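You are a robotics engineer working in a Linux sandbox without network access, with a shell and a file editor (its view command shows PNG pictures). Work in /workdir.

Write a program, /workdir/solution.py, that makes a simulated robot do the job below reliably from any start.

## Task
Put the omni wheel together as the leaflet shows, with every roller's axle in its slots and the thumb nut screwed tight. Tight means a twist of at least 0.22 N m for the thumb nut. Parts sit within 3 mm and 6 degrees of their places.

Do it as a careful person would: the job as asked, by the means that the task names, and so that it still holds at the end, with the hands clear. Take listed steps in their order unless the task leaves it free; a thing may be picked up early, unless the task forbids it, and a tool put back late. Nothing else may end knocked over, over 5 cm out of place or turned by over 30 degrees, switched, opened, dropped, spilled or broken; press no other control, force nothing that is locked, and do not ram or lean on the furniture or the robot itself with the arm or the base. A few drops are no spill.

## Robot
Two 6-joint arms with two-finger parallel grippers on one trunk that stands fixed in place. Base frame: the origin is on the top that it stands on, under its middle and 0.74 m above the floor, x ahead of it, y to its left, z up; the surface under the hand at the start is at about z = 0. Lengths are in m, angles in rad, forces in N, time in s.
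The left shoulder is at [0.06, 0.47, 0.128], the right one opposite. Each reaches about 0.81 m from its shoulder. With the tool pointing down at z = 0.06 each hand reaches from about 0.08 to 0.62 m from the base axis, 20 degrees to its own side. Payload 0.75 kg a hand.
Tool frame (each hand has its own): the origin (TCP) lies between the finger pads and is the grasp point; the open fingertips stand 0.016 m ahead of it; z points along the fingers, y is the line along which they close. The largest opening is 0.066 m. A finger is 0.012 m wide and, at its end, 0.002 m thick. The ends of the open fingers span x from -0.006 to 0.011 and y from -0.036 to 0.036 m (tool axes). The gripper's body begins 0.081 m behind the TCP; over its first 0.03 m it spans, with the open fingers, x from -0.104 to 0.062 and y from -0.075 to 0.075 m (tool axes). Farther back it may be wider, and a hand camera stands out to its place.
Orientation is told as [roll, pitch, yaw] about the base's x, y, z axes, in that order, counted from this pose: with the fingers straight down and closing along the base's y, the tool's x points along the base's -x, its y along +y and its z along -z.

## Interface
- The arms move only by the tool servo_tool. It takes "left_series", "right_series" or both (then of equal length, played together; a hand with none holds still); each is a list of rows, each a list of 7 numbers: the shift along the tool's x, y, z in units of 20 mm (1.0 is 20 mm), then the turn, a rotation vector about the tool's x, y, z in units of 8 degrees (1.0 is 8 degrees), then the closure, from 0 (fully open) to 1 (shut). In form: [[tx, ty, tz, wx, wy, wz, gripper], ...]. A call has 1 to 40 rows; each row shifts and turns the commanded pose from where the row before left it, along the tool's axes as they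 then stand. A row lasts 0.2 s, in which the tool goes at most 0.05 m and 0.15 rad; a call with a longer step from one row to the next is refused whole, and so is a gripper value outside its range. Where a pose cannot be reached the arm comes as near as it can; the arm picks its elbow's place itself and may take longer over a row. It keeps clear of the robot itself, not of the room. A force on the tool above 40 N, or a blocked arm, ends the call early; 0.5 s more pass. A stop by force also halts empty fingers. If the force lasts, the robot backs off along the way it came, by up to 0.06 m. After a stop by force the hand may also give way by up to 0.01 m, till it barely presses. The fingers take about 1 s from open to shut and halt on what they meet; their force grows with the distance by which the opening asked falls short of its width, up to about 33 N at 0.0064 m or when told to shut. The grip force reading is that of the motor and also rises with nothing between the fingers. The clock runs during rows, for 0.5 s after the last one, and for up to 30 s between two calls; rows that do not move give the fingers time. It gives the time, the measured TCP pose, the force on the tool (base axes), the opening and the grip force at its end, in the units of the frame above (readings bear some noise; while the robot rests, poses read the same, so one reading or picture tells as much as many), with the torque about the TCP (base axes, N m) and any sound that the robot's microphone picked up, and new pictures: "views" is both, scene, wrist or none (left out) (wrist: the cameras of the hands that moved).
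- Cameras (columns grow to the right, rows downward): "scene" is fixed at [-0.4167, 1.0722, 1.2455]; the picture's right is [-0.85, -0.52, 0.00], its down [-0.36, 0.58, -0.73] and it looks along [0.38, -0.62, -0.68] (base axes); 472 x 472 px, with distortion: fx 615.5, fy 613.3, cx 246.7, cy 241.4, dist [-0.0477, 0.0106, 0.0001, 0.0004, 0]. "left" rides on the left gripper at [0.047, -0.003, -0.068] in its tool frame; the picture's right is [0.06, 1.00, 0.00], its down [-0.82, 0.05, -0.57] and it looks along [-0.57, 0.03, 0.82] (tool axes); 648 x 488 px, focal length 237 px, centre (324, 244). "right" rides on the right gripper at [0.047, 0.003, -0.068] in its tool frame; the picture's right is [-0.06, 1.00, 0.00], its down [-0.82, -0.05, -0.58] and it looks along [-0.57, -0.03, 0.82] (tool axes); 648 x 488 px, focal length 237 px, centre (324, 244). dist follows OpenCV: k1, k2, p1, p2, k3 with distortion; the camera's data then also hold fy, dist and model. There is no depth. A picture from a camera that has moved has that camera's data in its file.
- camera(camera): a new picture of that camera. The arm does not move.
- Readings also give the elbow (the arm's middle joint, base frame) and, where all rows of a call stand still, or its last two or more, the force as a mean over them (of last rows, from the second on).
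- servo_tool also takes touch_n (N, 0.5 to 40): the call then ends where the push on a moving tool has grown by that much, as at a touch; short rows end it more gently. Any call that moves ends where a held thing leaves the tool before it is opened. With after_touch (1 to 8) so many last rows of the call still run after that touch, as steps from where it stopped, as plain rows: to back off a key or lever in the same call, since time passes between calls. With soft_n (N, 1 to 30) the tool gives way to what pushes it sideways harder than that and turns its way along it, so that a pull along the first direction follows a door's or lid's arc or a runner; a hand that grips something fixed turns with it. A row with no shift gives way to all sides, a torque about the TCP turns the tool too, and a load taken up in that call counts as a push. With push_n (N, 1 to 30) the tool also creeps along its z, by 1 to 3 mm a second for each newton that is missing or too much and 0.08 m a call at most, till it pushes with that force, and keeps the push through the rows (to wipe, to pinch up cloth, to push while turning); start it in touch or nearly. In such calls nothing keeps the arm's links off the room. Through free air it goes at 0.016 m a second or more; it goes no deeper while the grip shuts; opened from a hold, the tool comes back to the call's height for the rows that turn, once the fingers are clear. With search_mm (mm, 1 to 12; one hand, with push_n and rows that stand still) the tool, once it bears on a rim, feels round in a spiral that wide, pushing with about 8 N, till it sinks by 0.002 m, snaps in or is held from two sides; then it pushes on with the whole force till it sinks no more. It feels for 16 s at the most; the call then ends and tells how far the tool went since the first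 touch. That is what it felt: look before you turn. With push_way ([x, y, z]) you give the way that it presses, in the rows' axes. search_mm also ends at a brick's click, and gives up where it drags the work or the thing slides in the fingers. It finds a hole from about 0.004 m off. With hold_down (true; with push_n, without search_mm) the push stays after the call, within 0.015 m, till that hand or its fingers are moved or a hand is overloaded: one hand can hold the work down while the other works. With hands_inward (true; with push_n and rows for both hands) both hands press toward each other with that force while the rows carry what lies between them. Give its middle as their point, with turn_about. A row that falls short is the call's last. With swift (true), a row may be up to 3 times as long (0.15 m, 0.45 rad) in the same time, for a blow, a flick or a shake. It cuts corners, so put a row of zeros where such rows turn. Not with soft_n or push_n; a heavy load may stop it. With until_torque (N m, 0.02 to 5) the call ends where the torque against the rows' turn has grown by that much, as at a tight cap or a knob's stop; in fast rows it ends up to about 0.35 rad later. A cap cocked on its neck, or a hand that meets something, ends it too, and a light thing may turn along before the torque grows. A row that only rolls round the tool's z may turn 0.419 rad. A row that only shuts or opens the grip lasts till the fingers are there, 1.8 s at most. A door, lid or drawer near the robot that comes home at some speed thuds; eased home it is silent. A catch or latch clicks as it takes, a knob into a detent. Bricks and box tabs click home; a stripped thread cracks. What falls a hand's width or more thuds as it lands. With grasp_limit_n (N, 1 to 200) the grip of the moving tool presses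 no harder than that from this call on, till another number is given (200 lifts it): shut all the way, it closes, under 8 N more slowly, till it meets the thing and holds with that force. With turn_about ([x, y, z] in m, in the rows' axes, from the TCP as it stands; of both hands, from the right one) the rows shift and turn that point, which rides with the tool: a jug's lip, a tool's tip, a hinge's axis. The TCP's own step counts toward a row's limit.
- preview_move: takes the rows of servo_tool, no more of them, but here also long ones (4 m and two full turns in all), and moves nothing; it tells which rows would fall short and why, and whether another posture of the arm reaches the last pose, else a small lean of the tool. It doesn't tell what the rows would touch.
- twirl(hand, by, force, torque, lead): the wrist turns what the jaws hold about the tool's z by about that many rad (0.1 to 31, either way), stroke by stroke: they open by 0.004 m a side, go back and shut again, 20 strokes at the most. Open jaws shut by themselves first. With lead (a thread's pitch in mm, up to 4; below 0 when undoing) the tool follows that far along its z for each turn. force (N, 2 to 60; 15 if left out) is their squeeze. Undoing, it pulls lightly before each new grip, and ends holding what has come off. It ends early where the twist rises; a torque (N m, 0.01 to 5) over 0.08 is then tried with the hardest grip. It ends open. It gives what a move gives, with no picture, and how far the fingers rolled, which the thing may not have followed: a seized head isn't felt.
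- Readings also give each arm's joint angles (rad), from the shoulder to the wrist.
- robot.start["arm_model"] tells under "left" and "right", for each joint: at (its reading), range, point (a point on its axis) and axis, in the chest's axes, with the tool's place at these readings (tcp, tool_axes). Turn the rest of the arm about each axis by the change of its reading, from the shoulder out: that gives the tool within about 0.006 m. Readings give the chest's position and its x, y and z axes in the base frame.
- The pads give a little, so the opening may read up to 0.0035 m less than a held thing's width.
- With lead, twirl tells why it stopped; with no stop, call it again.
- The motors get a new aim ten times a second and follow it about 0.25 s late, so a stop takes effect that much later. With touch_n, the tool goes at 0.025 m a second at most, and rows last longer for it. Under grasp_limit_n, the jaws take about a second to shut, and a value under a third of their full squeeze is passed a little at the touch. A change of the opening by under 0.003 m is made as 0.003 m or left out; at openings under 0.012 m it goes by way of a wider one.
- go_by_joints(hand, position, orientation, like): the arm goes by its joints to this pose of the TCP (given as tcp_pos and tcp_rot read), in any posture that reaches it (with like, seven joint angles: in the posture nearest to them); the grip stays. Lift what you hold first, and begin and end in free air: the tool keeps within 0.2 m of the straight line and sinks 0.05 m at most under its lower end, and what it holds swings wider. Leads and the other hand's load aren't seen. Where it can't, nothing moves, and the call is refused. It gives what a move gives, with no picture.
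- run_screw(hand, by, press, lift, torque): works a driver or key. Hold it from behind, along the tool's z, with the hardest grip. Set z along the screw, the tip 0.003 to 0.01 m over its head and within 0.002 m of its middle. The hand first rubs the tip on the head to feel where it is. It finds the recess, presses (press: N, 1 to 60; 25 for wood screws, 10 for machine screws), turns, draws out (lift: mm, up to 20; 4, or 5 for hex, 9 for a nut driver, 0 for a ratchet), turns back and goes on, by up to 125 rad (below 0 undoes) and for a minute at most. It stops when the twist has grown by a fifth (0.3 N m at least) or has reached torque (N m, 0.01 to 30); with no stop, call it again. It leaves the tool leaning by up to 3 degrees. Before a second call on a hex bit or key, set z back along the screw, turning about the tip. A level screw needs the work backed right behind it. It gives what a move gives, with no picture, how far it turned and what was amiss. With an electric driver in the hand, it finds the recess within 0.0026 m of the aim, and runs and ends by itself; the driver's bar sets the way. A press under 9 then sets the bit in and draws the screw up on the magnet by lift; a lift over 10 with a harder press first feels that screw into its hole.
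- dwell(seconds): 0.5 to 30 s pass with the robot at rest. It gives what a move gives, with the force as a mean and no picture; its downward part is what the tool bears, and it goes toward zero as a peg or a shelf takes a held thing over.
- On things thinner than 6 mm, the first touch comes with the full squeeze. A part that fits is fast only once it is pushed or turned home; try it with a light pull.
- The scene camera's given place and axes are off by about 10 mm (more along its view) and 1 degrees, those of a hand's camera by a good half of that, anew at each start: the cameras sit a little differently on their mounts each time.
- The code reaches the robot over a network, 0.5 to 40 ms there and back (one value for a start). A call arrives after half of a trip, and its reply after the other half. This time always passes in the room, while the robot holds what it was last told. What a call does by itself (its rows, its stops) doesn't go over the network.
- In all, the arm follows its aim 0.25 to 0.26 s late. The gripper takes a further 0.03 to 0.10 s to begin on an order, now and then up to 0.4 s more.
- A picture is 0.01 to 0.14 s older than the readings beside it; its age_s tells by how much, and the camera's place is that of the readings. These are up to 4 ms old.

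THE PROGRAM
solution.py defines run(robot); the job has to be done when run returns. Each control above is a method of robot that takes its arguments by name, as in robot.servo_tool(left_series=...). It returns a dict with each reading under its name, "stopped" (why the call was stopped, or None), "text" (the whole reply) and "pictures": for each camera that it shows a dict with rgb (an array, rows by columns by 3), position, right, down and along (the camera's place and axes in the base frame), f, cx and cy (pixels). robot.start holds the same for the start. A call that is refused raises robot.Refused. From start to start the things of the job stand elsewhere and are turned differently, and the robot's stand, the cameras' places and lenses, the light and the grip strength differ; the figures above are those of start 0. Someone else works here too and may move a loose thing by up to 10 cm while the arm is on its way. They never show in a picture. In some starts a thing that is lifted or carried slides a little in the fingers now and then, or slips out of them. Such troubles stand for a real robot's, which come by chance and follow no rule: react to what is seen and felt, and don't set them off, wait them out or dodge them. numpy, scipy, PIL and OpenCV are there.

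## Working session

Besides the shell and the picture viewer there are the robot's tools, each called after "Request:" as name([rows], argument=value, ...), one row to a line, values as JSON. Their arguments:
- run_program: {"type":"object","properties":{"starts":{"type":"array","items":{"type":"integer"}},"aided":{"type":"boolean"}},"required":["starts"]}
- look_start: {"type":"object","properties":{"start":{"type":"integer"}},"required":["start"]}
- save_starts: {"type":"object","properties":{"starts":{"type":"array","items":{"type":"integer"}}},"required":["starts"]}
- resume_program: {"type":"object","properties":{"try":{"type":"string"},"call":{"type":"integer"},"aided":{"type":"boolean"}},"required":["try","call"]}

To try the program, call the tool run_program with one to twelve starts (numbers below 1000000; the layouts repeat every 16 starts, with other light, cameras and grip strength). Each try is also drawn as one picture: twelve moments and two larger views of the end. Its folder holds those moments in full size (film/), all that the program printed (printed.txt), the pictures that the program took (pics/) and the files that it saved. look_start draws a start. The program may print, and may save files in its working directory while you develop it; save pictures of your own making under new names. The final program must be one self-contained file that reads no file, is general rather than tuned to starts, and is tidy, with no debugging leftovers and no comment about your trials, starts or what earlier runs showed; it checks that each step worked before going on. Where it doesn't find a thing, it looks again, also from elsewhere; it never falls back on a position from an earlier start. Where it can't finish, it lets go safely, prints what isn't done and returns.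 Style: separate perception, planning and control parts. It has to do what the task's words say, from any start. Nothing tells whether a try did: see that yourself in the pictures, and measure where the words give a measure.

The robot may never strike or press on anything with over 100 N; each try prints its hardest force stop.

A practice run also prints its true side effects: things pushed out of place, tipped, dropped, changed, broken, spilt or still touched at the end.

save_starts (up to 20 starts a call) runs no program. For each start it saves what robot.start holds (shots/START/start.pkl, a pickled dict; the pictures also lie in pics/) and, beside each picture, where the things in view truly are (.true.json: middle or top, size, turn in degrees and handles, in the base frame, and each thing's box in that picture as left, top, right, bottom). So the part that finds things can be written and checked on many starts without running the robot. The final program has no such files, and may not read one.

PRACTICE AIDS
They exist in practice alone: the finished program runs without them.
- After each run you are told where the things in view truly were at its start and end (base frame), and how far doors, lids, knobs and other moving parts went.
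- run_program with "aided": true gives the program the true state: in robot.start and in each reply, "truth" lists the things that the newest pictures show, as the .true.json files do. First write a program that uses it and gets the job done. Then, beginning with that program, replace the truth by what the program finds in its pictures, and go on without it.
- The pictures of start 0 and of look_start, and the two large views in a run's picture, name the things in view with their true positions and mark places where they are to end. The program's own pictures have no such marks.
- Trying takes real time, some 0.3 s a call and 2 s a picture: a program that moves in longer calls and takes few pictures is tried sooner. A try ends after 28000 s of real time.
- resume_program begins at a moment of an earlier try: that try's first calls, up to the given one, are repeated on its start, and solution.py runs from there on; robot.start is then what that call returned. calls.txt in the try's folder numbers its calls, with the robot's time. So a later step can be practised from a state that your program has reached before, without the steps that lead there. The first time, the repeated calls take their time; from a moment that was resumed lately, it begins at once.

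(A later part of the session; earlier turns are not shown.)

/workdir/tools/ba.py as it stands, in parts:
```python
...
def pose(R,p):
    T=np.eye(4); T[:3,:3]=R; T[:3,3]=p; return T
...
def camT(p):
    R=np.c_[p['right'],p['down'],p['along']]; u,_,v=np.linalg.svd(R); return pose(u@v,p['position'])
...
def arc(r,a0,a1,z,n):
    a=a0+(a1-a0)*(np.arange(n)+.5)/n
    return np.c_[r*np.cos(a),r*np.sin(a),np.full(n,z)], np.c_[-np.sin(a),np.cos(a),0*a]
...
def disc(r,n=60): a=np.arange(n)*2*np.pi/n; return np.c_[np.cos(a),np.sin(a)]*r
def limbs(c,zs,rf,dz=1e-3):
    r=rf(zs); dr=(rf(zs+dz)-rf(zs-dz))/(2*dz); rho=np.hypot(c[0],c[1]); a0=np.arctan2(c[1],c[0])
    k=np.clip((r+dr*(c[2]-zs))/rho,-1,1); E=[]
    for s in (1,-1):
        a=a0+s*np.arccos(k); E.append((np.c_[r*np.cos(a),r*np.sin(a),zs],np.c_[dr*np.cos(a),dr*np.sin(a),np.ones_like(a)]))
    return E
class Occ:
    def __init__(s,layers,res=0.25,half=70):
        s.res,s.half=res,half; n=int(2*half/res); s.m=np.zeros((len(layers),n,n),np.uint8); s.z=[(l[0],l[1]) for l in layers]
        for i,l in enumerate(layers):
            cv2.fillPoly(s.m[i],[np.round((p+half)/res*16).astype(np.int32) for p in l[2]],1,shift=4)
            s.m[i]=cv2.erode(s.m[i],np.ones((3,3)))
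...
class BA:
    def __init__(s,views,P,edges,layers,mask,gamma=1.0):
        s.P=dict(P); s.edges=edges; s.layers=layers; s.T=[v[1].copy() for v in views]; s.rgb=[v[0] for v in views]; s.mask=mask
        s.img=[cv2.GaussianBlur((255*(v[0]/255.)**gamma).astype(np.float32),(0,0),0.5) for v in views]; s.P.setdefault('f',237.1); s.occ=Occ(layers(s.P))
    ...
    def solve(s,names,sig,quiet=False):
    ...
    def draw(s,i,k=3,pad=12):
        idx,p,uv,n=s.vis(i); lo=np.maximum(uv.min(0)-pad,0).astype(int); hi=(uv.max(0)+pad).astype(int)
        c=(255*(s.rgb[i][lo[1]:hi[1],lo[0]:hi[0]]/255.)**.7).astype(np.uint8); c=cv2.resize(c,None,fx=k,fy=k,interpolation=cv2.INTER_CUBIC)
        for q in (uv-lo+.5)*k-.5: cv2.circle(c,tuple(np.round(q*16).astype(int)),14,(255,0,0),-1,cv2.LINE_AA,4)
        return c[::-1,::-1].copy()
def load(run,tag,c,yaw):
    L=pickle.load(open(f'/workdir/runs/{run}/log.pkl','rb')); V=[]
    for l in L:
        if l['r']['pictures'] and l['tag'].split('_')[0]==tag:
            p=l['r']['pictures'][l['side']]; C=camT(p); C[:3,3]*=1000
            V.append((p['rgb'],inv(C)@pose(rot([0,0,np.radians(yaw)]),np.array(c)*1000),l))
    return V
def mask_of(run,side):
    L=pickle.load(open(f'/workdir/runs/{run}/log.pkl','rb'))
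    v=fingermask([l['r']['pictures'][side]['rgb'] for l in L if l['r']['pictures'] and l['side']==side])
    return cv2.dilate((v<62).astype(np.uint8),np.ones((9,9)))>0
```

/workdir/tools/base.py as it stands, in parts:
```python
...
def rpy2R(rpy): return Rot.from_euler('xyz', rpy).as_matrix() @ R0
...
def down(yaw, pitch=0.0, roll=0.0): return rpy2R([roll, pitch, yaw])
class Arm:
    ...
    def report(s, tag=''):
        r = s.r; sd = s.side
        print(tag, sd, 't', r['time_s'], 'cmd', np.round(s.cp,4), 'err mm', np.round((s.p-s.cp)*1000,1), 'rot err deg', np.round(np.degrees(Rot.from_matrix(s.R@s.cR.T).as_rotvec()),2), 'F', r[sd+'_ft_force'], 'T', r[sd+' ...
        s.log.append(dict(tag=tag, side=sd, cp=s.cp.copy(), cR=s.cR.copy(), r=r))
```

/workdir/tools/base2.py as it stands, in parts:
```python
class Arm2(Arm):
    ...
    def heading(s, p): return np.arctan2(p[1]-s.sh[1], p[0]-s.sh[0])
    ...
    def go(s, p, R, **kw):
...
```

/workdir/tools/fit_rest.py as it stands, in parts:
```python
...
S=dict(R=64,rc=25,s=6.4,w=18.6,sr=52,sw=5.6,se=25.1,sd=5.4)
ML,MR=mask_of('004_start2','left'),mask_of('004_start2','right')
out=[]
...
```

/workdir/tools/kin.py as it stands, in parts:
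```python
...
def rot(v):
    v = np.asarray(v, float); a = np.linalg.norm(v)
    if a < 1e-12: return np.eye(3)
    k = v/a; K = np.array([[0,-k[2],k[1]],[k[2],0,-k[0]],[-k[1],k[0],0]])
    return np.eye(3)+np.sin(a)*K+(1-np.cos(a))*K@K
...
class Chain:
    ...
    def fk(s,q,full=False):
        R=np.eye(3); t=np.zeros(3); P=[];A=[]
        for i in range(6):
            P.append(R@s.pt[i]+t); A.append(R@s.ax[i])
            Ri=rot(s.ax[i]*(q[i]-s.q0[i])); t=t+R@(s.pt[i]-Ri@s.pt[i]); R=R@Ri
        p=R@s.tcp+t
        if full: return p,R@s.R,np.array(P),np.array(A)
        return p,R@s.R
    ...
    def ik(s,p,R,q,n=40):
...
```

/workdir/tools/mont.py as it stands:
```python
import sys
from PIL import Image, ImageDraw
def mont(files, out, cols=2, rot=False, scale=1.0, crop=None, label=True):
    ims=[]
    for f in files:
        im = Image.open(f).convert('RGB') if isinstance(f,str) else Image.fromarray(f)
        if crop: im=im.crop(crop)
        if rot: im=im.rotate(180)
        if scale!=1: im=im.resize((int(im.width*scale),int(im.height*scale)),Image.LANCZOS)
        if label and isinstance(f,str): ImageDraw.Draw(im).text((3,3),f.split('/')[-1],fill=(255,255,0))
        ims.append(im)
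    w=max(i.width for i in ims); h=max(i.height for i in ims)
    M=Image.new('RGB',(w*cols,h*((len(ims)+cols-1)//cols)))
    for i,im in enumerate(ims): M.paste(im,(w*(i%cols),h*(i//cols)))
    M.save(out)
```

View /workdir/view/a.png

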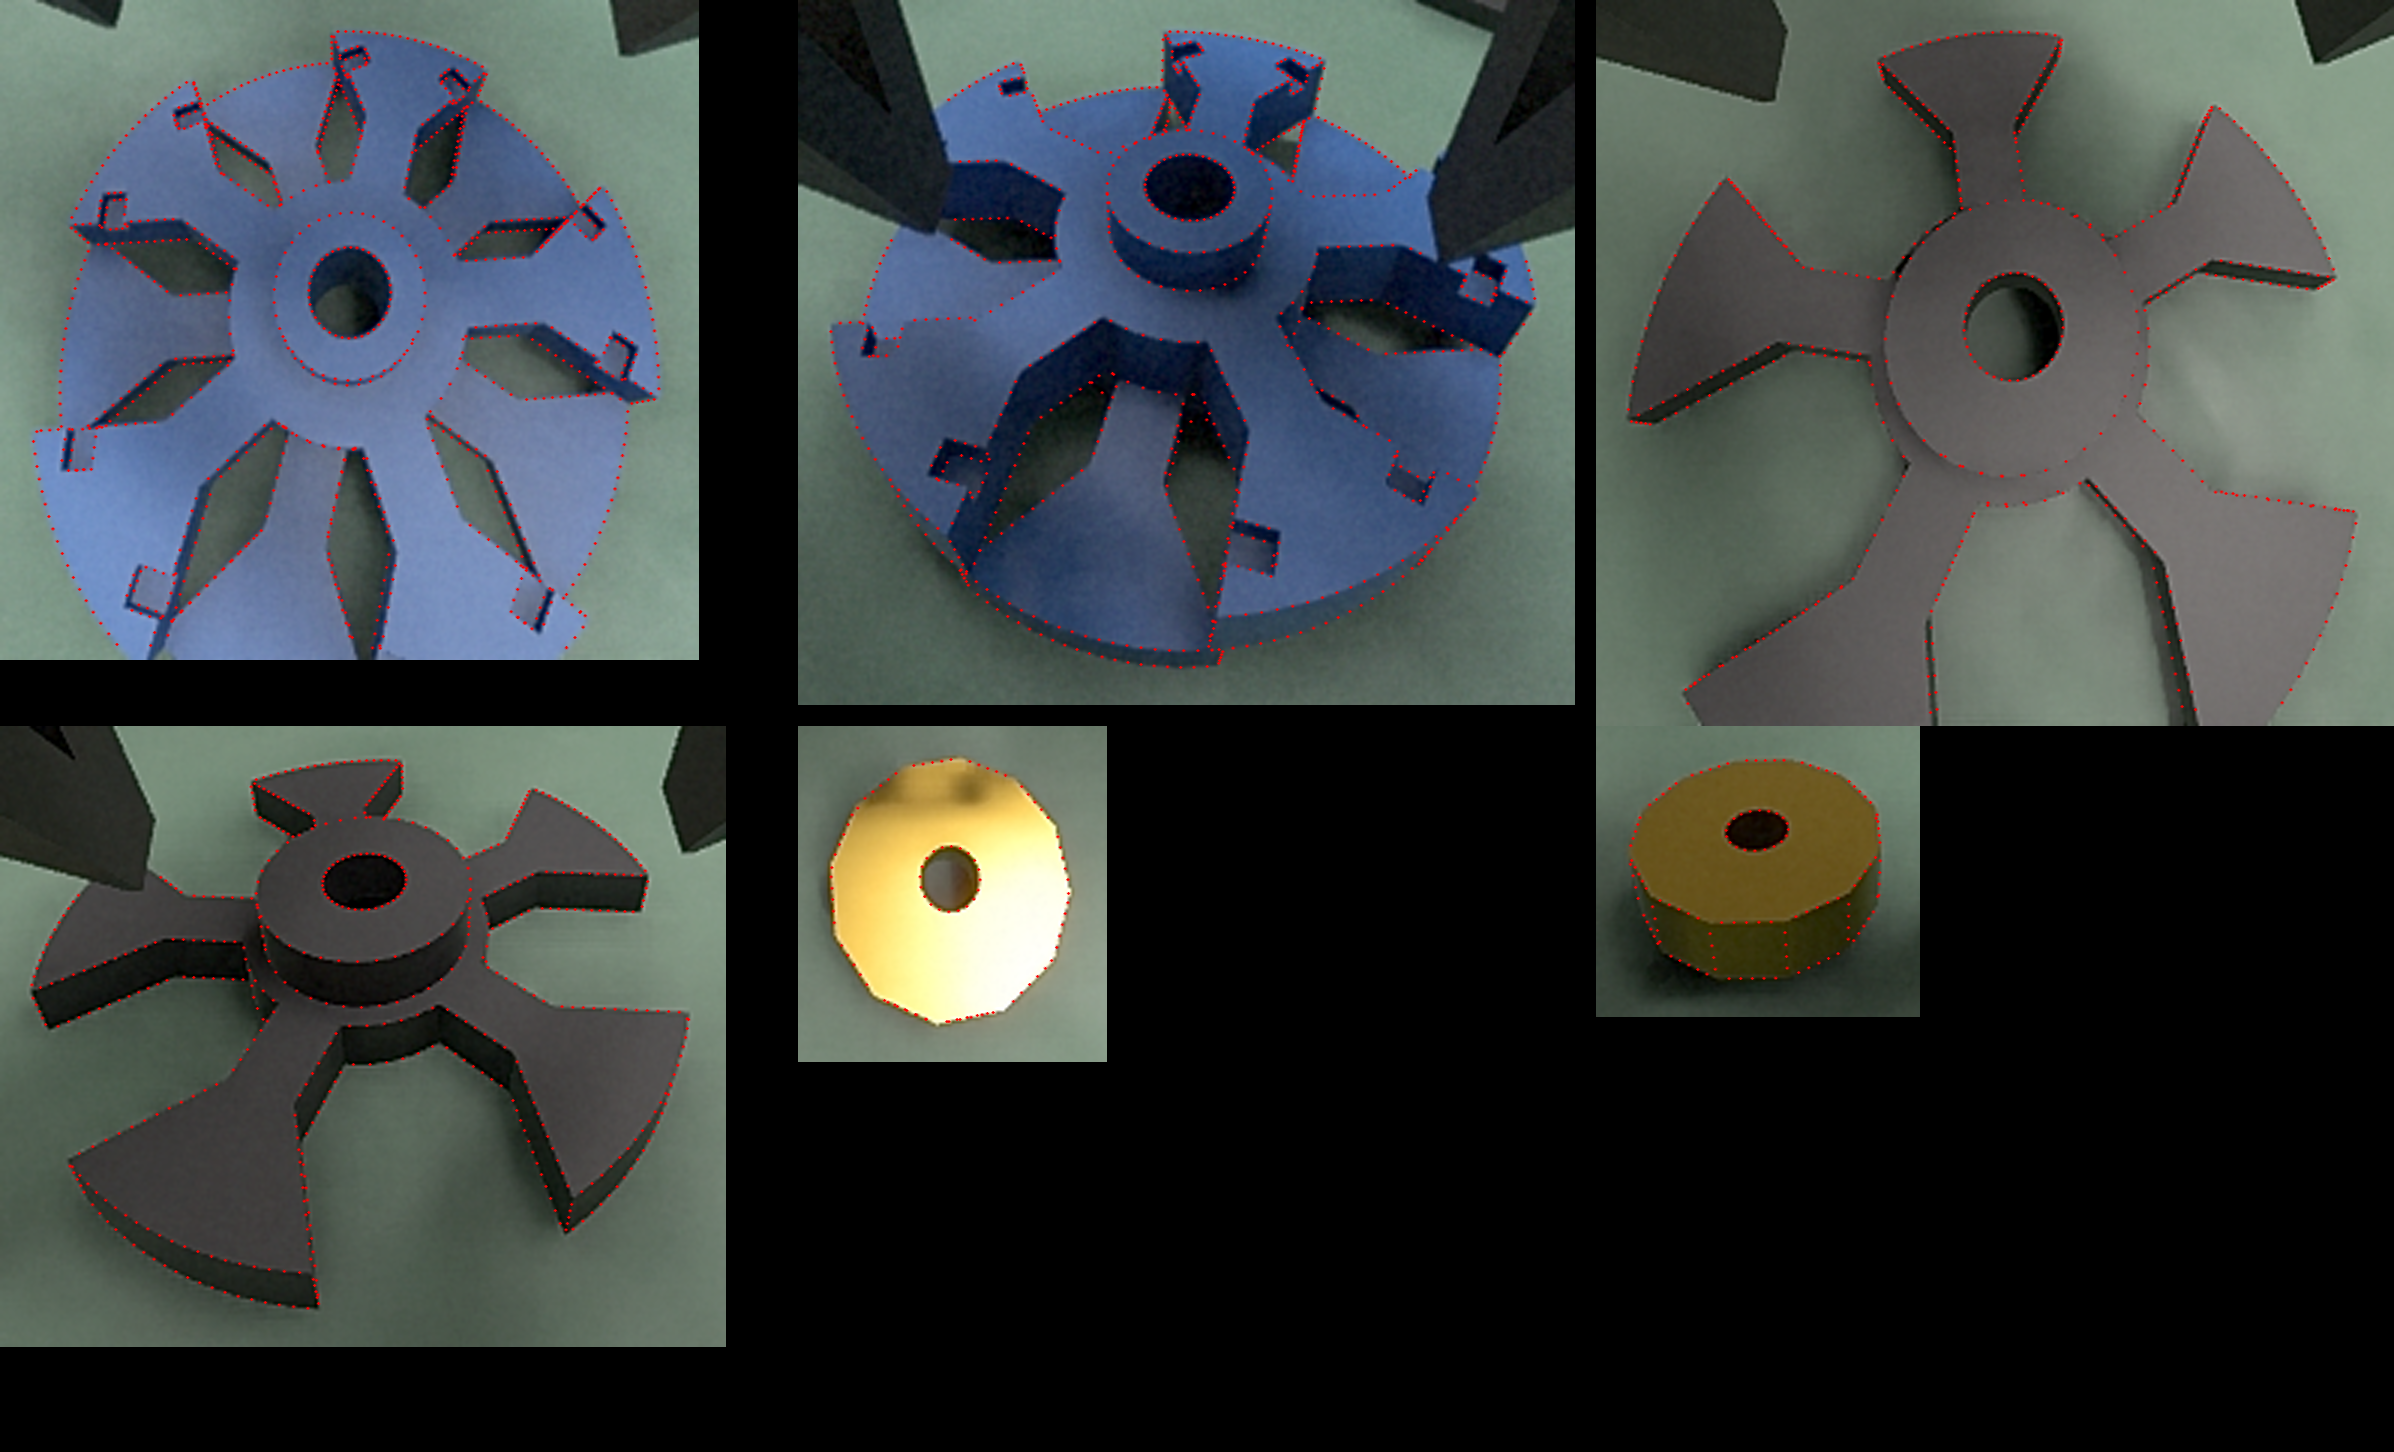

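```bash
cd /workdir/tools; cat > fit_roller.py <<'EOF'
from ba import *
from mont import mont
k=lambda r:(lambda z:0*z+r)
C=lambda r,z,n=40:arc(r,0,2*np.pi,z,n)
P=dict(r0=14,r1=11.5,hl=18,ra=2.5,ha=24.5,pitch=58.1,d0=0,d1=0,d3=0,d4=0)
def edges(P,c):
    E=[]
    for j in range(5):
        o=np.array([(j-2)*P['pitch'],0,P.get(f'd{j}',0)]); cc=c-o
        e=limbs(cc,np.linspace(-1,1,24)*(P['hl']-1),lambda z:P['r0']+(P['r1']-P['r0'])*(z/P['hl'])**2)
        for s in (1,-1): e+=[C(P['r1'],s*P['hl'],50),C(P['ra'],s*P['ha'],12)]+limbs(cc,s*np.linspace(P['hl']+1,P['ha']-1,4),k(P['ra']))
        E+=[(p+o,t) for p,t in e]
    return E
def layers(P):
    z=np.linspace(-P['hl'],P['hl'],19); f=lambda z:P['r0']+(P['r1']-P['r0'])*(z/P['hl'])**2
    D=lambda r:[disc(r)+[(j-2)*P['pitch'],0] for j in range(5)]
    box=np.array([[-135,-3],[135,-3],[135,-20],[-135,-20]])
    return [(a-.06,b+.06,D(min(f(a),f(b)))) for a,b in zip(z,z[1:])]+[(-P['ha'],P['ha'],D(P['ra'])),(19.5,25,[box]),(-25,-19.5,[box])]
Occ.__init__.__defaults__=(0.25,140)
V=load('004_start2','roller',[0.298,0.249,0.021],-3)
V=[(a,T@pose(rot([np.pi/2,0,0]),0),l) for a,T,l in V]
class B(BA):
    def coarse(s,i):
        best=None; T0=s.T[i].copy()
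        for y in np.radians([-6,-3,0,3,6]):
            s.T[i]=T0@pose(rot([0,y,0]),0); r=BA.coarse(s,i,yaws=[0])
            if best is None or r[0]>best[0]: best=(r[0],s.T[i].copy())
        s.T[i]=best[1]; return best[0]
b=B(V,P,edges,layers,mask_of('004_start2','left'))
print([b.coarse(i) for i in range(len(V))])
for sg in (6,5,4,3,2): b.solve([],sg,1)
for sg in (2,1.5,1.5,1,1): b.solve([k for k in P if k!='pitch'],sg)
mont([b.draw(i,2) for i in (2,3)],'/workdir/view/a.png',1)
EOF
python3 fit_roller.py; cat > errs.py <<'EOF'
from ba import *
np.set_printoptions(precision=2,suppress=True,linewidth=200)
for name,c,yaw in (('hub',[0.289,0.062,0],135),('blue',[0.313,0.443,0],-11),('black',[0.525,-0.273,0],-2)):
    P,T=pickle.load(open(f'/workdir/view/{name}fit.pkl','rb')); V=load('004_start2',name,c,yaw)
    for (a,T0,l),t in zip(V,T):
        p=l['r']['pictures'][l['side']]; C=camT(p); C[:3,3]*=1000
        W=C@t; 
        print(name,np.array(l['r'][l['side']+'_joint angles'])[[0,1,3,4,5,6]],'pos',W[:3,3]-np.array(c)*1000,'up',np.degrees(W[:2,2]),'yaw',round((np.degrees(np.arctan2(W[1,0],W[0,0]))-yaw+54)%72-54,2))
EOF
python3 errs.py
```

```text
[np.float32(0.30183735), np.float32(0.35632825), np.float32(0.25391087), np.float32(0.29941514), np.float32(0.31164563), np.float32(0.35445786), np.float32(0.3424319), np.float32(0.24811788), np.float32(0.38556656), np.float32(0.32045338)]
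sig 2 n 4458 med 0.423 r0=14.00(0.01) r1=11.35(0.01) hl=17.93(0.01) ra=2.39(0.01) ha=24.33(0.01) d0=0.32(0.04) d1=0.09(0.02) d3=-0.06(0.02) d4=-0.13(0.04)
sig 1.5 n 4423 med 0.341 r0=14.00(0.01) r1=11.33(0.01) hl=17.88(0.01) ra=2.37(0.01) ha=24.26(0.01) d0=0.32(0.04) d1=0.12(0.02) d3=-0.05(0.02) d4=-0.12(0.04)
sig 1.5 n 4435 med 0.335 r0=14.00(0.01) r1=11.31(0.01) hl=17.86(0.01) ra=2.36(0.01) ha=24.19(0.01) d0=0.33(0.04) d1=0.13(0.02) d3=-0.06(0.02) d4=-0.14(0.04)
sig 1 n 4400 med 0.294 r0=14.00(0.01) r1=11.32(0.01) hl=17.82(0.01) ra=2.35(0.01) ha=24.15(0.01) d0=0.34(0.05) d1=0.14(0.03) d3=-0.06(0.03) d4=-0.13(0.05)
sig 1 n 4393 med 0.294 r0=14.00(0.01) r1=11.33(0.01) hl=17.80(0.01) ra=2.35(0.01) ha=24.14(0.01) d0=0.35(0.05) d1=0.14(0.03) d3=-0.07(0.03) d4=-0.15(0.05)
hub [ 1.09  0.37  1.38 -0.01  1.43 -2.37] pos [-5.79 -8.05  1.18] up [-1.15  2.12] yaw 0.52
hub [ 0.97  0.63  1.15  0.08  1.48 -2.5 ] pos [-5.89 -5.36 -1.4 ] up [-1.3   1.93] yaw 0.7
hub [ 1.1   0.46  1.24 -0.01  1.47 -1.16] pos [ -5.42 -10.    -0.05] up [-1.39  1.6 ] yaw 0.44
hub [ 0.72  0.34  1.55  0.46  1.29 -1.68] pos [-0.64 -6.72  0.62] up [-1.74  0.72] yaw 1.37
hub [ 0.92  0.38  1.56  0.15  1.16 -1.4 ] pos [-4.05 -7.82  0.76] up [-1.66  1.31] yaw 0.83
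hub [ 1.06  0.47  1.18 -0.01  1.5  -0.  ] pos [ -2.63 -10.46  -0.47] up [-1.16  1.08] yaw 0.47
hub [ 1.06 -0.05  2.06 -0.01  0.7   0.01] pos [-2.54 -9.36  5.82] up [-0.94  1.19] yaw 0.69
hub [ 1.06  0.24  1.79 -0.01  0.96  0.01] pos [-3.18 -9.15  2.54] up [-1.    1.08] yaw 0.56
hub [ 1.02  0.42  1.26 -0.01  1.46  1.16] pos [-1.28 -8.51  0.23] up [-0.58  1.18] yaw 0.48
hub [ 1.4   0.35  1.55 -0.48  1.29  1.68] pos [-6.46 -9.4   0.17] up [0.27 1.52] yaw -0.06
hub [ 1.2   0.38  1.57 -0.18  1.16  1.41] pos [-3.69 -7.56  0.58] up [-0.16  1.41] yaw 0.33
hub [ 1.03  0.36  1.4  -0.01  1.41  2.37] pos [-2.72 -6.29  0.91] up [-0.43  1.7 ] yaw 0.51
hub [ 1.14  0.63  1.16 -0.1   1.47  2.5 ] pos [-4.48 -4.84 -1.5 ] up [-0.26  1.93] yaw 0.46
blue [ 0.18 -0.35  2.26  0.    1.23 -2.33] pos [ 1.81 -3.41  1.95] up [-2.38  0.52] yaw -35.58
blue [-0.15  0.1   1.9   0.21  1.55 -2.71] pos [ 1.36  0.13 -2.22] up [-2.1  -0.44] yaw -35.11
blue [-0.02 -0.05  2.17  0.1   1.17 -2.58] pos [ 0.28 -0.86 -0.31] up [-2.3  -0.01] yaw -35.33
blue [ 0.19 -0.23  2.17  0.01  1.22 -1.12] pos [ 3.85 -4.62  0.6 ] up [-2.09 -0.19] yaw -35.57
blue [-0.44 -0.29  2.32  0.47  1.22 -1.94] pos [2.35 3.85 0.7 ] up [-1.35 -1.3 ] yaw -34.72
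blue [-0.12 -0.26  2.36  0.19  1.02 -1.52] pos [ 2.77 -0.59  1.43] up [-1.95 -0.73] yaw -35.25
blue [ 0.1  -0.21  2.13  0.01  1.21 -0.01] pos [ 5.67 -2.02  0.22] up [-1.33 -0.31] yaw -35.55
blue [ 0.1  -0.76  2.63  0.01  0.83 -0.01] pos [ 4.53 -1.71  6.29] up [-1.42  0.06] yaw -35.44
blue [ 0.1  -0.41  2.5   0.01  0.9  -0.01] pos [ 4.44 -1.59  2.95] up [-1.46 -0.15] yaw -35.49
blue [ 0.01 -0.26  2.19  0.01  1.21  1.1 ] pos [4.94 1.25 0.62] up [-1.19  0.26] yaw -35.57
blue [ 0.65 -0.3   2.31 -0.46  1.22  1.93] pos [ 1.08 -6.97  0.23] up [-0.69  1.55] yaw -36.1
blue [ 0.32 -0.26  2.35 -0.17  1.02  1.5 ] pos [ 3.11 -2.53  1.2 ] up [-1.09  0.92] yaw -35.75
blue [ 0.03 -0.33  2.26  0.01  1.23  2.31] pos [2.69 0.55 1.53] up [-1.68  0.77] yaw -35.53
blue [ 0.36  0.1   1.89 -0.2   1.54  2.69] pos [ 1.46 -2.82 -2.26] up [-1.72  1.18] yaw -35.74
blue [ 0.23 -0.05  2.16 -0.09  1.17  2.57] pos [ 0.55 -1.31 -0.53] up [-1.7   1.05] yaw -35.62
black [0.36 0.52 1.29 0.02 1.37 2.36] pos [ 5.14 -7.84  4.73] up [-1.65  3.23] yaw 3.11
black [0.35 0.59 1.11 0.02 1.44 1.15] pos [ 9.59 -6.4   4.17] up [-2.66  3.22] yaw 2.74
black [ 0.65  0.5   1.42 -0.46  1.23  1.6 ] pos [ 9.68  5.34 12.43] up [-2.65  2.72] yaw 3.79
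black [0.4  0.66 0.98 0.01 1.5  0.  ] pos [ 9.46 -0.77  5.  ] up [-2.98  2.13] yaw 2.56
black [ 0.4   0.2   1.87  0.02  0.65 -0.02] pos [2.24 3.79 9.1 ] up [-3.14  2.32] yaw 3.63
black [ 0.44  0.59  1.11  0.02  1.44 -1.15] pos [4.56 0.31 6.28] up [-2.24  1.46] yaw 2.69
black [ 0.14  0.5   1.42  0.49  1.24 -1.62] pos [-2.41 -4.67  0.42] up [-1.95  1.97] yaw 2.63
black [ 0.43  0.48  1.29  0.02  1.37 -2.37] pos [ 2.27 -3.91  6.37] up [-1.39  2.  ] yaw 2.92
```

View /workdir/view/a.png

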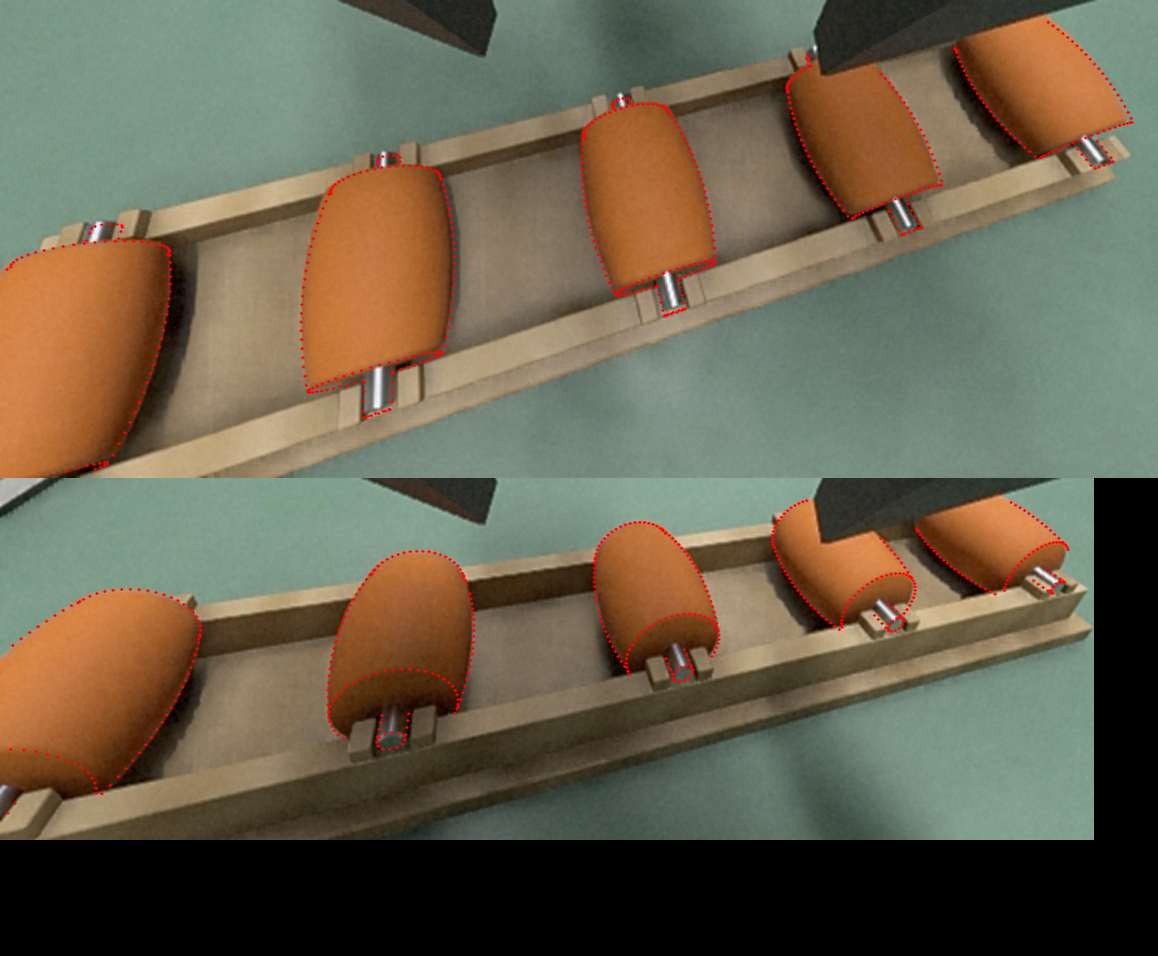

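```bash
cd /workdir; cat tools/base.py tools/kin.py tools/base2.py > solution.py; cat >> solution.py <<'EOF'
def goq(A,q,**kw):
    p,R=A.ch.fk(q); return A.go(p,R,**kw)
def run(robot):
    log = []
    L, Rr = Arm2(robot,'left',log), Arm2(robot,'right',log)
    try:
        Rr.go([0.26,-0.33,0.22], down(0.3), tag='park')
        Rr.go([0.2,-0.30,0.12], down(0.3,0.6), tag='park')
        for g in (0,0.25,0.5,0.75,1.0,0.5,0):
            Rr.go(Rr.cp,Rr.cR,g=g,hold=4,views='wrist',tag='fing')
        Rr.go([0.26,-0.33,0.22], down(0.3), tag='park')
        c=[0.289,0.062,0.014]; h=L.heading(c)
        L.go([0.289,0.062,0.2], down(h), tag='over')
        L.go([0.289+0.02*np.cos(h),0.062+0.02*np.sin(h),0.135], down(h), tag='over')
        q0=L.qc.copy()
        amp=np.array([0.02,0.035,-0.035,0.04,0.04,0.04])
        seq=list(np.linspace(0,1,6))+list(np.linspace(1,-1,21))+list(np.linspace(-1,1,21))
        for i,a in enumerate(seq):
            goq(L,q0+amp*a,tag='tri',views='wrist' if i%3==0 else None)
        for k in range(3):
            L.r=robot.dwell(seconds=3); L.report('dwell'); log[-1]['qc']=L.qc
        for a in (0.5,-0.5,0.5,-0.2):
            for per in (2,):
                rows=[]
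                for k in range(12):
                    p,R=L.ch.fk(q0+amp*a+np.array([0.02,0.035,-0.035,0.04,0.04,0.04])*(1-k/12)*(-1)**k)
                    rows+=L.rows(p,R,n=1,hold=per-1)
                L.qc=q0+amp*a; p,R=L.ch.fk(L.qc); rows+=L.rows(p,R,n=1,hold=1)
                L.r=robot.servo_tool(left_series=rows,views='wrist'); L.report('dither'); log[-1]['qc']=L.qc
        L.go([0.26,0.30,0.22], down(0), tag='park')
        L.go([0.2,0.33,0.13], down(-0.3,0.6), tag='park')
        for g in (0,0.25,0.5,0.75,1.0,0.5,0):
            L.go(L.cp,L.cR,g=g,hold=4,views='wrist',tag='fing')
        L.go([0.26,0.30,0.22], down(0), tag='park')
        Rr.go([0.28,-0.10,0.16], down(np.pi/2), tag='show')
        L.go([0.28,0.15,0.24], down(-np.pi/2), tag='show')
        L.go([0.28,0.05,0.22], down(-np.pi/2,-0.6), tag='other',views='wrist',hold=2)
        Rr.go([0.28,-0.10,0.16], down(np.pi/4), tag='show')
        Rr.go([0.28,-0.10,0.16], down(0), tag='show')
        L.go(L.cp,L.cR, tag='other',views='wrist',hold=2)
    finally:
        pickle.dump(log, open('log.pkl','wb'))
EOF
```

```text
(no output)
```

Request:
run_program(starts=[2])

```text
start 2: the program ran to its end; ended at 122 s after 83 calls; force stops 0; side effects: none; picture: runs/005_start2/film.png
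truly, at the start (base frame, m): wheel hub middle [0.289, 0.062, 0.042], turned 135.0 degrees; blue hub plate middle [0.313, 0.443, 0.021], turned -11.0 degrees; black hub plate middle [0.525, -0.273, 0.012], turned -2.0 degrees; roller middle [0.182, 0.255, 0.021], turned -3.0 degrees; roller middle [0.24, 0.252, 0.021], turned -3.0 degrees; roller middle [0.297, 0.249, 0.021], turned -3.0 degrees; roller middle [0.356, 0.245, 0.021], turned 177.0 degrees; roller middle [0.414, 0.242, 0.021], turned 177.0 degrees; roller middle [0.187, -0.119, 0.021], turned -5.0 degrees; roller middle [0.245, -0.124, 0.021], turned -5.0 degrees; roller middle [0.303, -0.129, 0.021], turned -5.0 degrees; roller middle [0.361, -0.134, 0.021], turned 175.0 degrees; roller middle [0.419, -0.14, 0.021], turned 175.0 degrees; thumb nut middle [0.499, -0.141, 0.007], turned 8.0 degrees; roller holder middle [0.303, -0.129, 0.011], turned -95.0 degrees; roller holder middle [0.298, 0.249, 0.011], turned -93.0 degrees
truly, at the end (base frame, m): wheel hub middle [0.289, 0.062, 0.042], turned 135.0 degrees; blue hub plate middle [0.313, 0.443, 0.021], turned -11.0 degrees; black hub plate middle [0.525, -0.273, 0.012], turned -2.0 degrees; roller middle [0.182, 0.255, 0.021], turned -3.0 degrees; roller middle [0.24, 0.252, 0.021], turned -3.0 degrees; roller middle [0.297, 0.249, 0.021], turned -3.0 degrees; roller middle [0.356, 0.245, 0.021], turned 177.0 degrees; roller middle [0.414, 0.242, 0.021], turned 177.0 degrees; roller middle [0.187, -0.119, 0.021], turned -5.0 degrees; roller middle [0.245, -0.124, 0.021], turned -5.0 degrees; roller middle [0.303, -0.129, 0.021], turned -5.0 degrees; roller middle [0.361, -0.134, 0.021], turned 175.0 degrees; roller middle [0.419, -0.14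, 0.021], turned 175.0 degrees; thumb nut middle [0.499, -0.141, 0.007], turned 8.0 degrees; roller holder middle [0.303, -0.129, 0.011], turned -95.0 degrees; roller holder middle [0.298, 0.249, 0.011], turned -93.0 degrees
-2. ] rot err deg [ 0.17 -0.12 -0.4 ] F [10.3, -9.1, 4.8] T [-0.38, -0.27, -0.03] w 0.0659 0.1 stop None
park left t 95.0 cmd [0.2  0.33 0.13] err mm [ 3.  -2.2  4. ] rot err deg [-0.81 -1.49  0.11] F [0.5, -3.1, 4.2] T [-0.1, -0.49, 0.01] w 0.0659 0.1 stop None
fing left t 96.5 cmd [0.2  0.33 0.13] err mm [ 2.6 -1.7  3.6] rot err deg [-0.68 -1.23  0.19] F [0.3, -1.7, 4.5] T [-0.15, -0.44, 0.03] w 0.0659 0.0 stop None
fing left t 98.2 cmd [0.2  0.33 0.13] err mm [ 2.  -1.4  2.9] rot err deg [-0.46 -1.    0.1 ] F [-0.3, 0.8, 2.2] T [-0.2, -0.4, 0.06] w 0.0499 0.1 stop None
fing left t 100.0 cmd [0.2  0.33 0.13] err mm [ 1.7 -1.3  2.7] rot err deg [-0.47 -0.87  0.07] F [1.9, 0.1, 2.1] T [-0.05, -0.05, 0.01] w 0.033 0.0 stop None
fing left t 101.7 cmd [0.2  0.33 0.13] err mm [ 1.5 -1.3  2.4] rot err deg [-0.34 -0.79  0.12] F [0.5, 0.7, 2.3] T [-0.1, -0.1, -0.01] w 0.016 0.0 stop None
fing left t 103.4 cmd [0.2  0.33 0.13] err mm [ 1.3 -1.2  2.3] rot err deg [-0.34 -0.79  0.12] F [-0.5, 1.0, 2.0] T [-0.14, -0.16, 0.0] w 0.0 26.1 stop None
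fing left t 105.3 cmd [0.2  0.33 0.13] err mm [ 1.2 -1.1  2.2] rot err deg [-0.33 -0.74  0.18] F [-2.6, -0.3, 1.5] T [-0.13, -0.1, 0.03] w 0.033 0.1 stop None
fing left t 107.3 cmd [0.2  0.33 0.13] err mm [ 1.1 -0.8  2. ] rot err deg [-0.42 -0.71  0.13] F [2.3, -1.8, 4.0] T [0.12, 0.14, -0.04] w 0.0659 0.1 stop None
park left t 109.1 cmd [0.26 0.3  0.22] err mm [-1.1  0.8 -6.7] rot err deg [ 0.8   1.38 -0.01] F [1.2, 0.8, -5.9] T [0.22, 0.42, -0.02] w 0.0659 0.1 stop None
show right t 112.0 cmd [ 0.28 -0.1   0.16] err mm [-0.7 -2.4  3.2] rot err deg [ 0.57 -0.23 -0.51] F [-7.8, -13.2, -5.3] T [0.35, -0.06, -0.06] w 0.0659 0.1 stop None
show left t 115.3 cmd [0.28 0.15 0.24] err mm [0.5 2.4 0.3] rot err deg [-0.11 -0.4   0.62] F [-8.8, 14.0, -9.9] T [-0.29, -0.34, 0.04] w 0.0659 0.1 stop None
other left t 117.2 cmd [0.28 0.05 0.22] err mm [ 0.4 -2.4 -7. ] rot err deg [ 1.37  0.24 -0.06] F [7.8, -11.4, 4.6] T [0.43, 0.18, -0.17] w 0.0659 0.1 stop None
show right t 119.2 cmd [ 0.28 -0.1   0.16] err mm [-0.9 -1.3  3.4] rot err deg [ 0.45 -0.28  0.21] F [-2.2, -5.3, -0.4] T [0.17, 0.03, 0.03] w 0.0659 0.1 stop None
show right t 121.1 cmd [ 0.28 -0.1   0.16] err mm [-1.  -0.7  3.6] rot err deg [ 0.52 -0.29  0.23] F [-3.8, -5.7, -1.2] T [0.12, 0.01, 0.03] w 0.0659 0.1 stop None
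other left t 122.2 cmd [0.28 0.05 0.22] err mm [ 0.4 -1.9 -7.1] rot err deg [1.37 0.24 0.06] F [4.8, -8.3, 2.8] T [0.32, 0.14, -0.13] w 0.0659 0.1 stop None
```

```bash
cd /workdir; ls runs
```

```text
002_start1
003_start1
004_start2
005_start2
```

```bash
cd /workdir/tools; cat > fric.py <<'EOF'
from fit_hub import *
from base import rpy2R
from kin import *
np.set_printoptions(precision=1,suppress=True,linewidth=200)
S=pickle.load(open('../shots/2/start.pkl','rb')); ch=Chain(S['arm_model']['left'],np.array([0,0,.128]))
L=pickle.load(open('../runs/005_start2/log.pkl','rb'))
P,_=pickle.load(open('/workdir/view/hubfit.pkl','rb'))
V=load('005_start2','tri',[0.284,0.053,0],135)+load('005_start2','dither',[0.284,0.053,0],135)
b=BA(V,P,edges,layers,mask_of('004_start2','left'))
for i in range(len(V)): b.coarse(i,yaws=[0])
for sg in (3,2,1.5,1): b.solve([],sg,1)
W={id(v[2]['r']['time_s']):0 for v in V}; W={v[2]['r']['time_s']:t for v,t in zip(V,b.T)}
q0=None
for l in L:
    if l['tag'] in('tri','dwell','dither'):
        r=l['r']; q,_=ch.ik(np.array(r['left_tcp_pos']),rpy2R(r['left_tcp_rot']),l['qc'])
        if q0 is None: q0=l['qc']
        s=''
        if r['time_s'] in W:
            C=camT(r['pictures']['left']); C[:3,3]*=1000; w=C@W[r['time_s']]; s=f"{w[:3,3]-[284,53,0]} {np.degrees(w[:2,2]).round(2).tolist()} {np.degrees(np.arctan2(w[1,0],w[0,0])):.2f}"
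        print(l['tag'],r['time_s'],'%5.1f'%((l['qc']-q0)[3]*1000),'cmd-q',(l['qc']-q)*1000,s)
F=[l['r']['pictures'][l['side']]['rgb'] for l in L if l['tag'] in('fing','other') and l['r']['pictures']]
F=[(255*(f/255.)**.6).astype(np.uint8) for f in F]
mont([F[0],F[2],F[4],F[7],F[-2],F[-1]],'../view/a.png',3,True)
EOF
python3 fric.py
```

```text
tri 22.3   0.0 cmd-q [ -0.9  12.4  -1.5   7.1  -1.  -10.1] [ 2.1 -1.2 -0.4] [-1.09, 1.07] 135.48
tri 23.1   8.0 cmd-q [ 1.9  9.1 -9.4 10.   4.3 -0.6] 
tri 23.8  16.0 cmd-q [  1.7  12.  -15.9  10.8   9.9   2.9] 
tri 24.6  24.0 cmd-q [  1.8   8.9 -11.4  11.4   5.8   0.6] [ 2.  -0.9 -0.5] [-1.09, 1.0] 135.49
tri 25.4  32.0 cmd-q [ 2.1  4.2 -5.8 11.7  1.3 -2.6] 
tri 26.1  40.0 cmd-q [ 2.   4.3 -4.1 12.3 -1.3  2.6] 
tri 26.8  40.0 cmd-q [ 2.7  4.  -4.1 10.3 -0.7  3.5] [ 1.8 -0.7 -0.8] [-1.16, 1.03] 135.52
tri 27.6  36.0 cmd-q [ 0.7 -0.2  1.9  6.3 -6.5 -0.6] 
tri 28.3  32.0 cmd-q [ -1.7  -3.8   5.5   6.3 -10.8  -5.3] 
tri 29.0  28.0 cmd-q [-2.8 -6.   6.7  4.6 -6.9 -9.4] [ 2.1 -1.  -0.7] [-1.12, 1.04] 135.50
tri 29.8  24.0 cmd-q [ -2.4 -11.8   6.8   1.9  -5.3  -4. ] 
tri 30.6  20.0 cmd-q [ -3.5 -14.7   8.7   7.   -8.6  -5.7] 
tri 31.3  16.0 cmd-q [ -3.7 -18.2  12.2   4.9 -12.7 -12.1] [ 2.  -1.  -0.7] [-1.13, 1.07] 135.48
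tri 32.1  12.0 cmd-q [  0.3 -20.6   8.2   2.5  -7.5  -1.1] 
tri 32.9   8.0 cmd-q [ -1.8 -24.2  11.9   4.6  -9.7  -3.8] 
tri 33.7   4.0 cmd-q [ -3.6 -26.8  11.6   8.6 -10.9  -9.4] [ 2.  -0.9 -0.7] [-1.16, 1.01] 135.48
tri 34.4  -0.0 cmd-q [ -2.6 -29.8  10.    5.   -6.2  -1.5] 
tri 35.2  -4.0 cmd-q [ -3.9 -33.7  12.7   6.  -10.   -5.3] 
tri 35.9  -8.0 cmd-q [ -0.8 -36.4  15.5   2.1 -14.1  -6.2] [ 2.2 -1.  -0.6] [-1.15, 1.06] 135.47
tri 36.6 -12.0 cmd-q [ -2.4 -36.6  10.    2.4  -6.2  -1.4] 
tri 37.4 -16.0 cmd-q [ -1.5 -39.1  12.7   3.4 -10.4  -5.1] 
tri 38.1 -20.0 cmd-q [ -1.5 -34.3   9.    2.4  -8.4  -7.6] [ 2.3 -1.1 -0.7] [-1.16, 1.1] 135.48
tri 38.8 -24.0 cmd-q [ -2.1 -36.6  11.2   2.4  -7.   -3.8] 
tri 39.6 -28.0 cmd-q [ -1.8 -36.4   9.1   5.5  -6.9  -6.5] 
tri 40.3 -32.0 cmd-q [ -3.3 -37.8  13.7   5.3  -7.  -10.7] [ 2.4 -1.2 -0.7] [-1.15, 1.12] 135.48
tri 41.0 -36.0 cmd-q [ -0.9 -38.9  14.6   4.4 -10.3  -3.8] 
tri 41.8 -40.0 cmd-q [ -1.7 -34.9  10.7   4.2  -7.2  -7.3] 
tri 42.5 -40.0 cmd-q [ -1.6 -34.6  10.2   4.2  -7.   -7.2] [ 2.3 -1.2 -0.5] [-1.14, 1.07] 135.48
tri 43.2 -36.0 cmd-q [  0.5 -30.4   4.6   8.2  -1.6  -3.2] 
tri 44.0 -32.0 cmd-q [  0.5 -27.1   1.   12.2   2.6  -1.2] 
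tri 44.7 -28.0 cmd-q [  2.5 -23.7  -1.1  10.4  -1.9   1.9] [ 2.3 -1.1 -0.4] [-1.16, 1.02] 135.48
tri 45.4 -24.0 cmd-q [  2.8 -19.5  -0.7   9.3  -5.   -1.8] 
tri 46.1 -20.0 cmd-q [  1.4 -16.3  -3.7  13.3  -1.3  -1.2] 
tri 46.9 -16.0 cmd-q [  1.9 -12.5  -6.9  12.3   2.    5. ] [ 2.2 -1.1 -0.4] [-1.12, 1.09] 135.46
tri 47.6 -12.0 cmd-q [ 0.7 -9.7 -2.4 14.2 -4.6 -2.7] 
tri 48.3  -8.0 cmd-q [ 0.2 -6.3  2.1  9.1 -6.6 -0.1] 
tri 49.1  -4.0 cmd-q [ 2.3 -2.5 -0.3 10.1 -3.2  2.4] [ 2.3 -1.  -0.6] [-1.15, 1.14] 135.48
tri 49.8  -0.0 cmd-q [ 0.8  0.1 -2.5 14.1 -1.6 -4.1] 
tri 50.5   4.0 cmd-q [ 1.2  5.  -7.3  9.   1.3 -0.7] 
tri 51.3   8.0 cmd-q [ 1.7  7.8 -8.3 12.   5.5  3.9] [ 2.1 -1.3 -0.4] [-1.1, 1.09] 135.44
tri 52.0  12.0 cmd-q [ 2.6  4.8 -3.8  8.8 -0.9  0.5] 
tri 52.7  16.0 cmd-q [ 0.8  8.4 -6.5 12.8  2.2 -1.2] 
tri 53.5  20.0 cmd-q [ 2.6  6.3 -8.   8.6  2.9  3.3] [ 2.  -1.2 -0.7] [-1.15, 1.07] 135.48
tri 54.3  24.0 cmd-q [ 0.9  5.2 -8.4 12.1  1.5 -5.3] 
tri 55.0  28.0 cmd-q [  1.5   8.  -10.8   8.1   5.4  -1.1] 
tri 55.8  32.0 cmd-q [ 1.4  5.4 -6.7 11.8  1.  -0.3] [ 1.7 -1.1 -0.8] [-1.13, 1.04] 135.48
tri 56.5  36.0 cmd-q [ 0.1  7.2 -9.8 15.7  6.3  0.4] 
tri 57.2  40.0 cmd-q [ 1.2  4.5 -5.3 12.1  2.  -3.1] 
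dwell 60.8  40.0 cmd-q [ 0.7  2.1 -0.2 12.1 -0.6 -3.7] 
dwell 64.3  40.0 cmd-q [ 1.   1.   1.9 10.1 -1.6 -3.3] 
dwell 67.8  40.0 cmd-q [ 0.5 -0.   2.5 10.1 -1.2 -3.7] 
dither 73.5  20.0 cmd-q [  0.3 -17.2   1.9   5.   -2.4  -3.7] [ 1.9 -1.  -0.6] [-1.16, 1.05] 135.48
dither 79.2 -20.0 cmd-q [  0.1 -15.1  -0.1   4.2  -2.3  -0.4] [ 2.2 -1.2 -0.5] [-1.13, 1.09] 135.47
dither 84.9  20.0 cmd-q [ -1.3 -13.8   2.8  10.3   0.1   1.2] [ 1.8 -1.1 -0.7] [-1.14, 1.02] 135.48
dither 90.7  -8.0 cmd-q [ -3.8 -17.6   1.4  10.2  -1.8  -6.3] [ 2.  -1.2 -0.6] [-1.16, 1.11] 135.47
```

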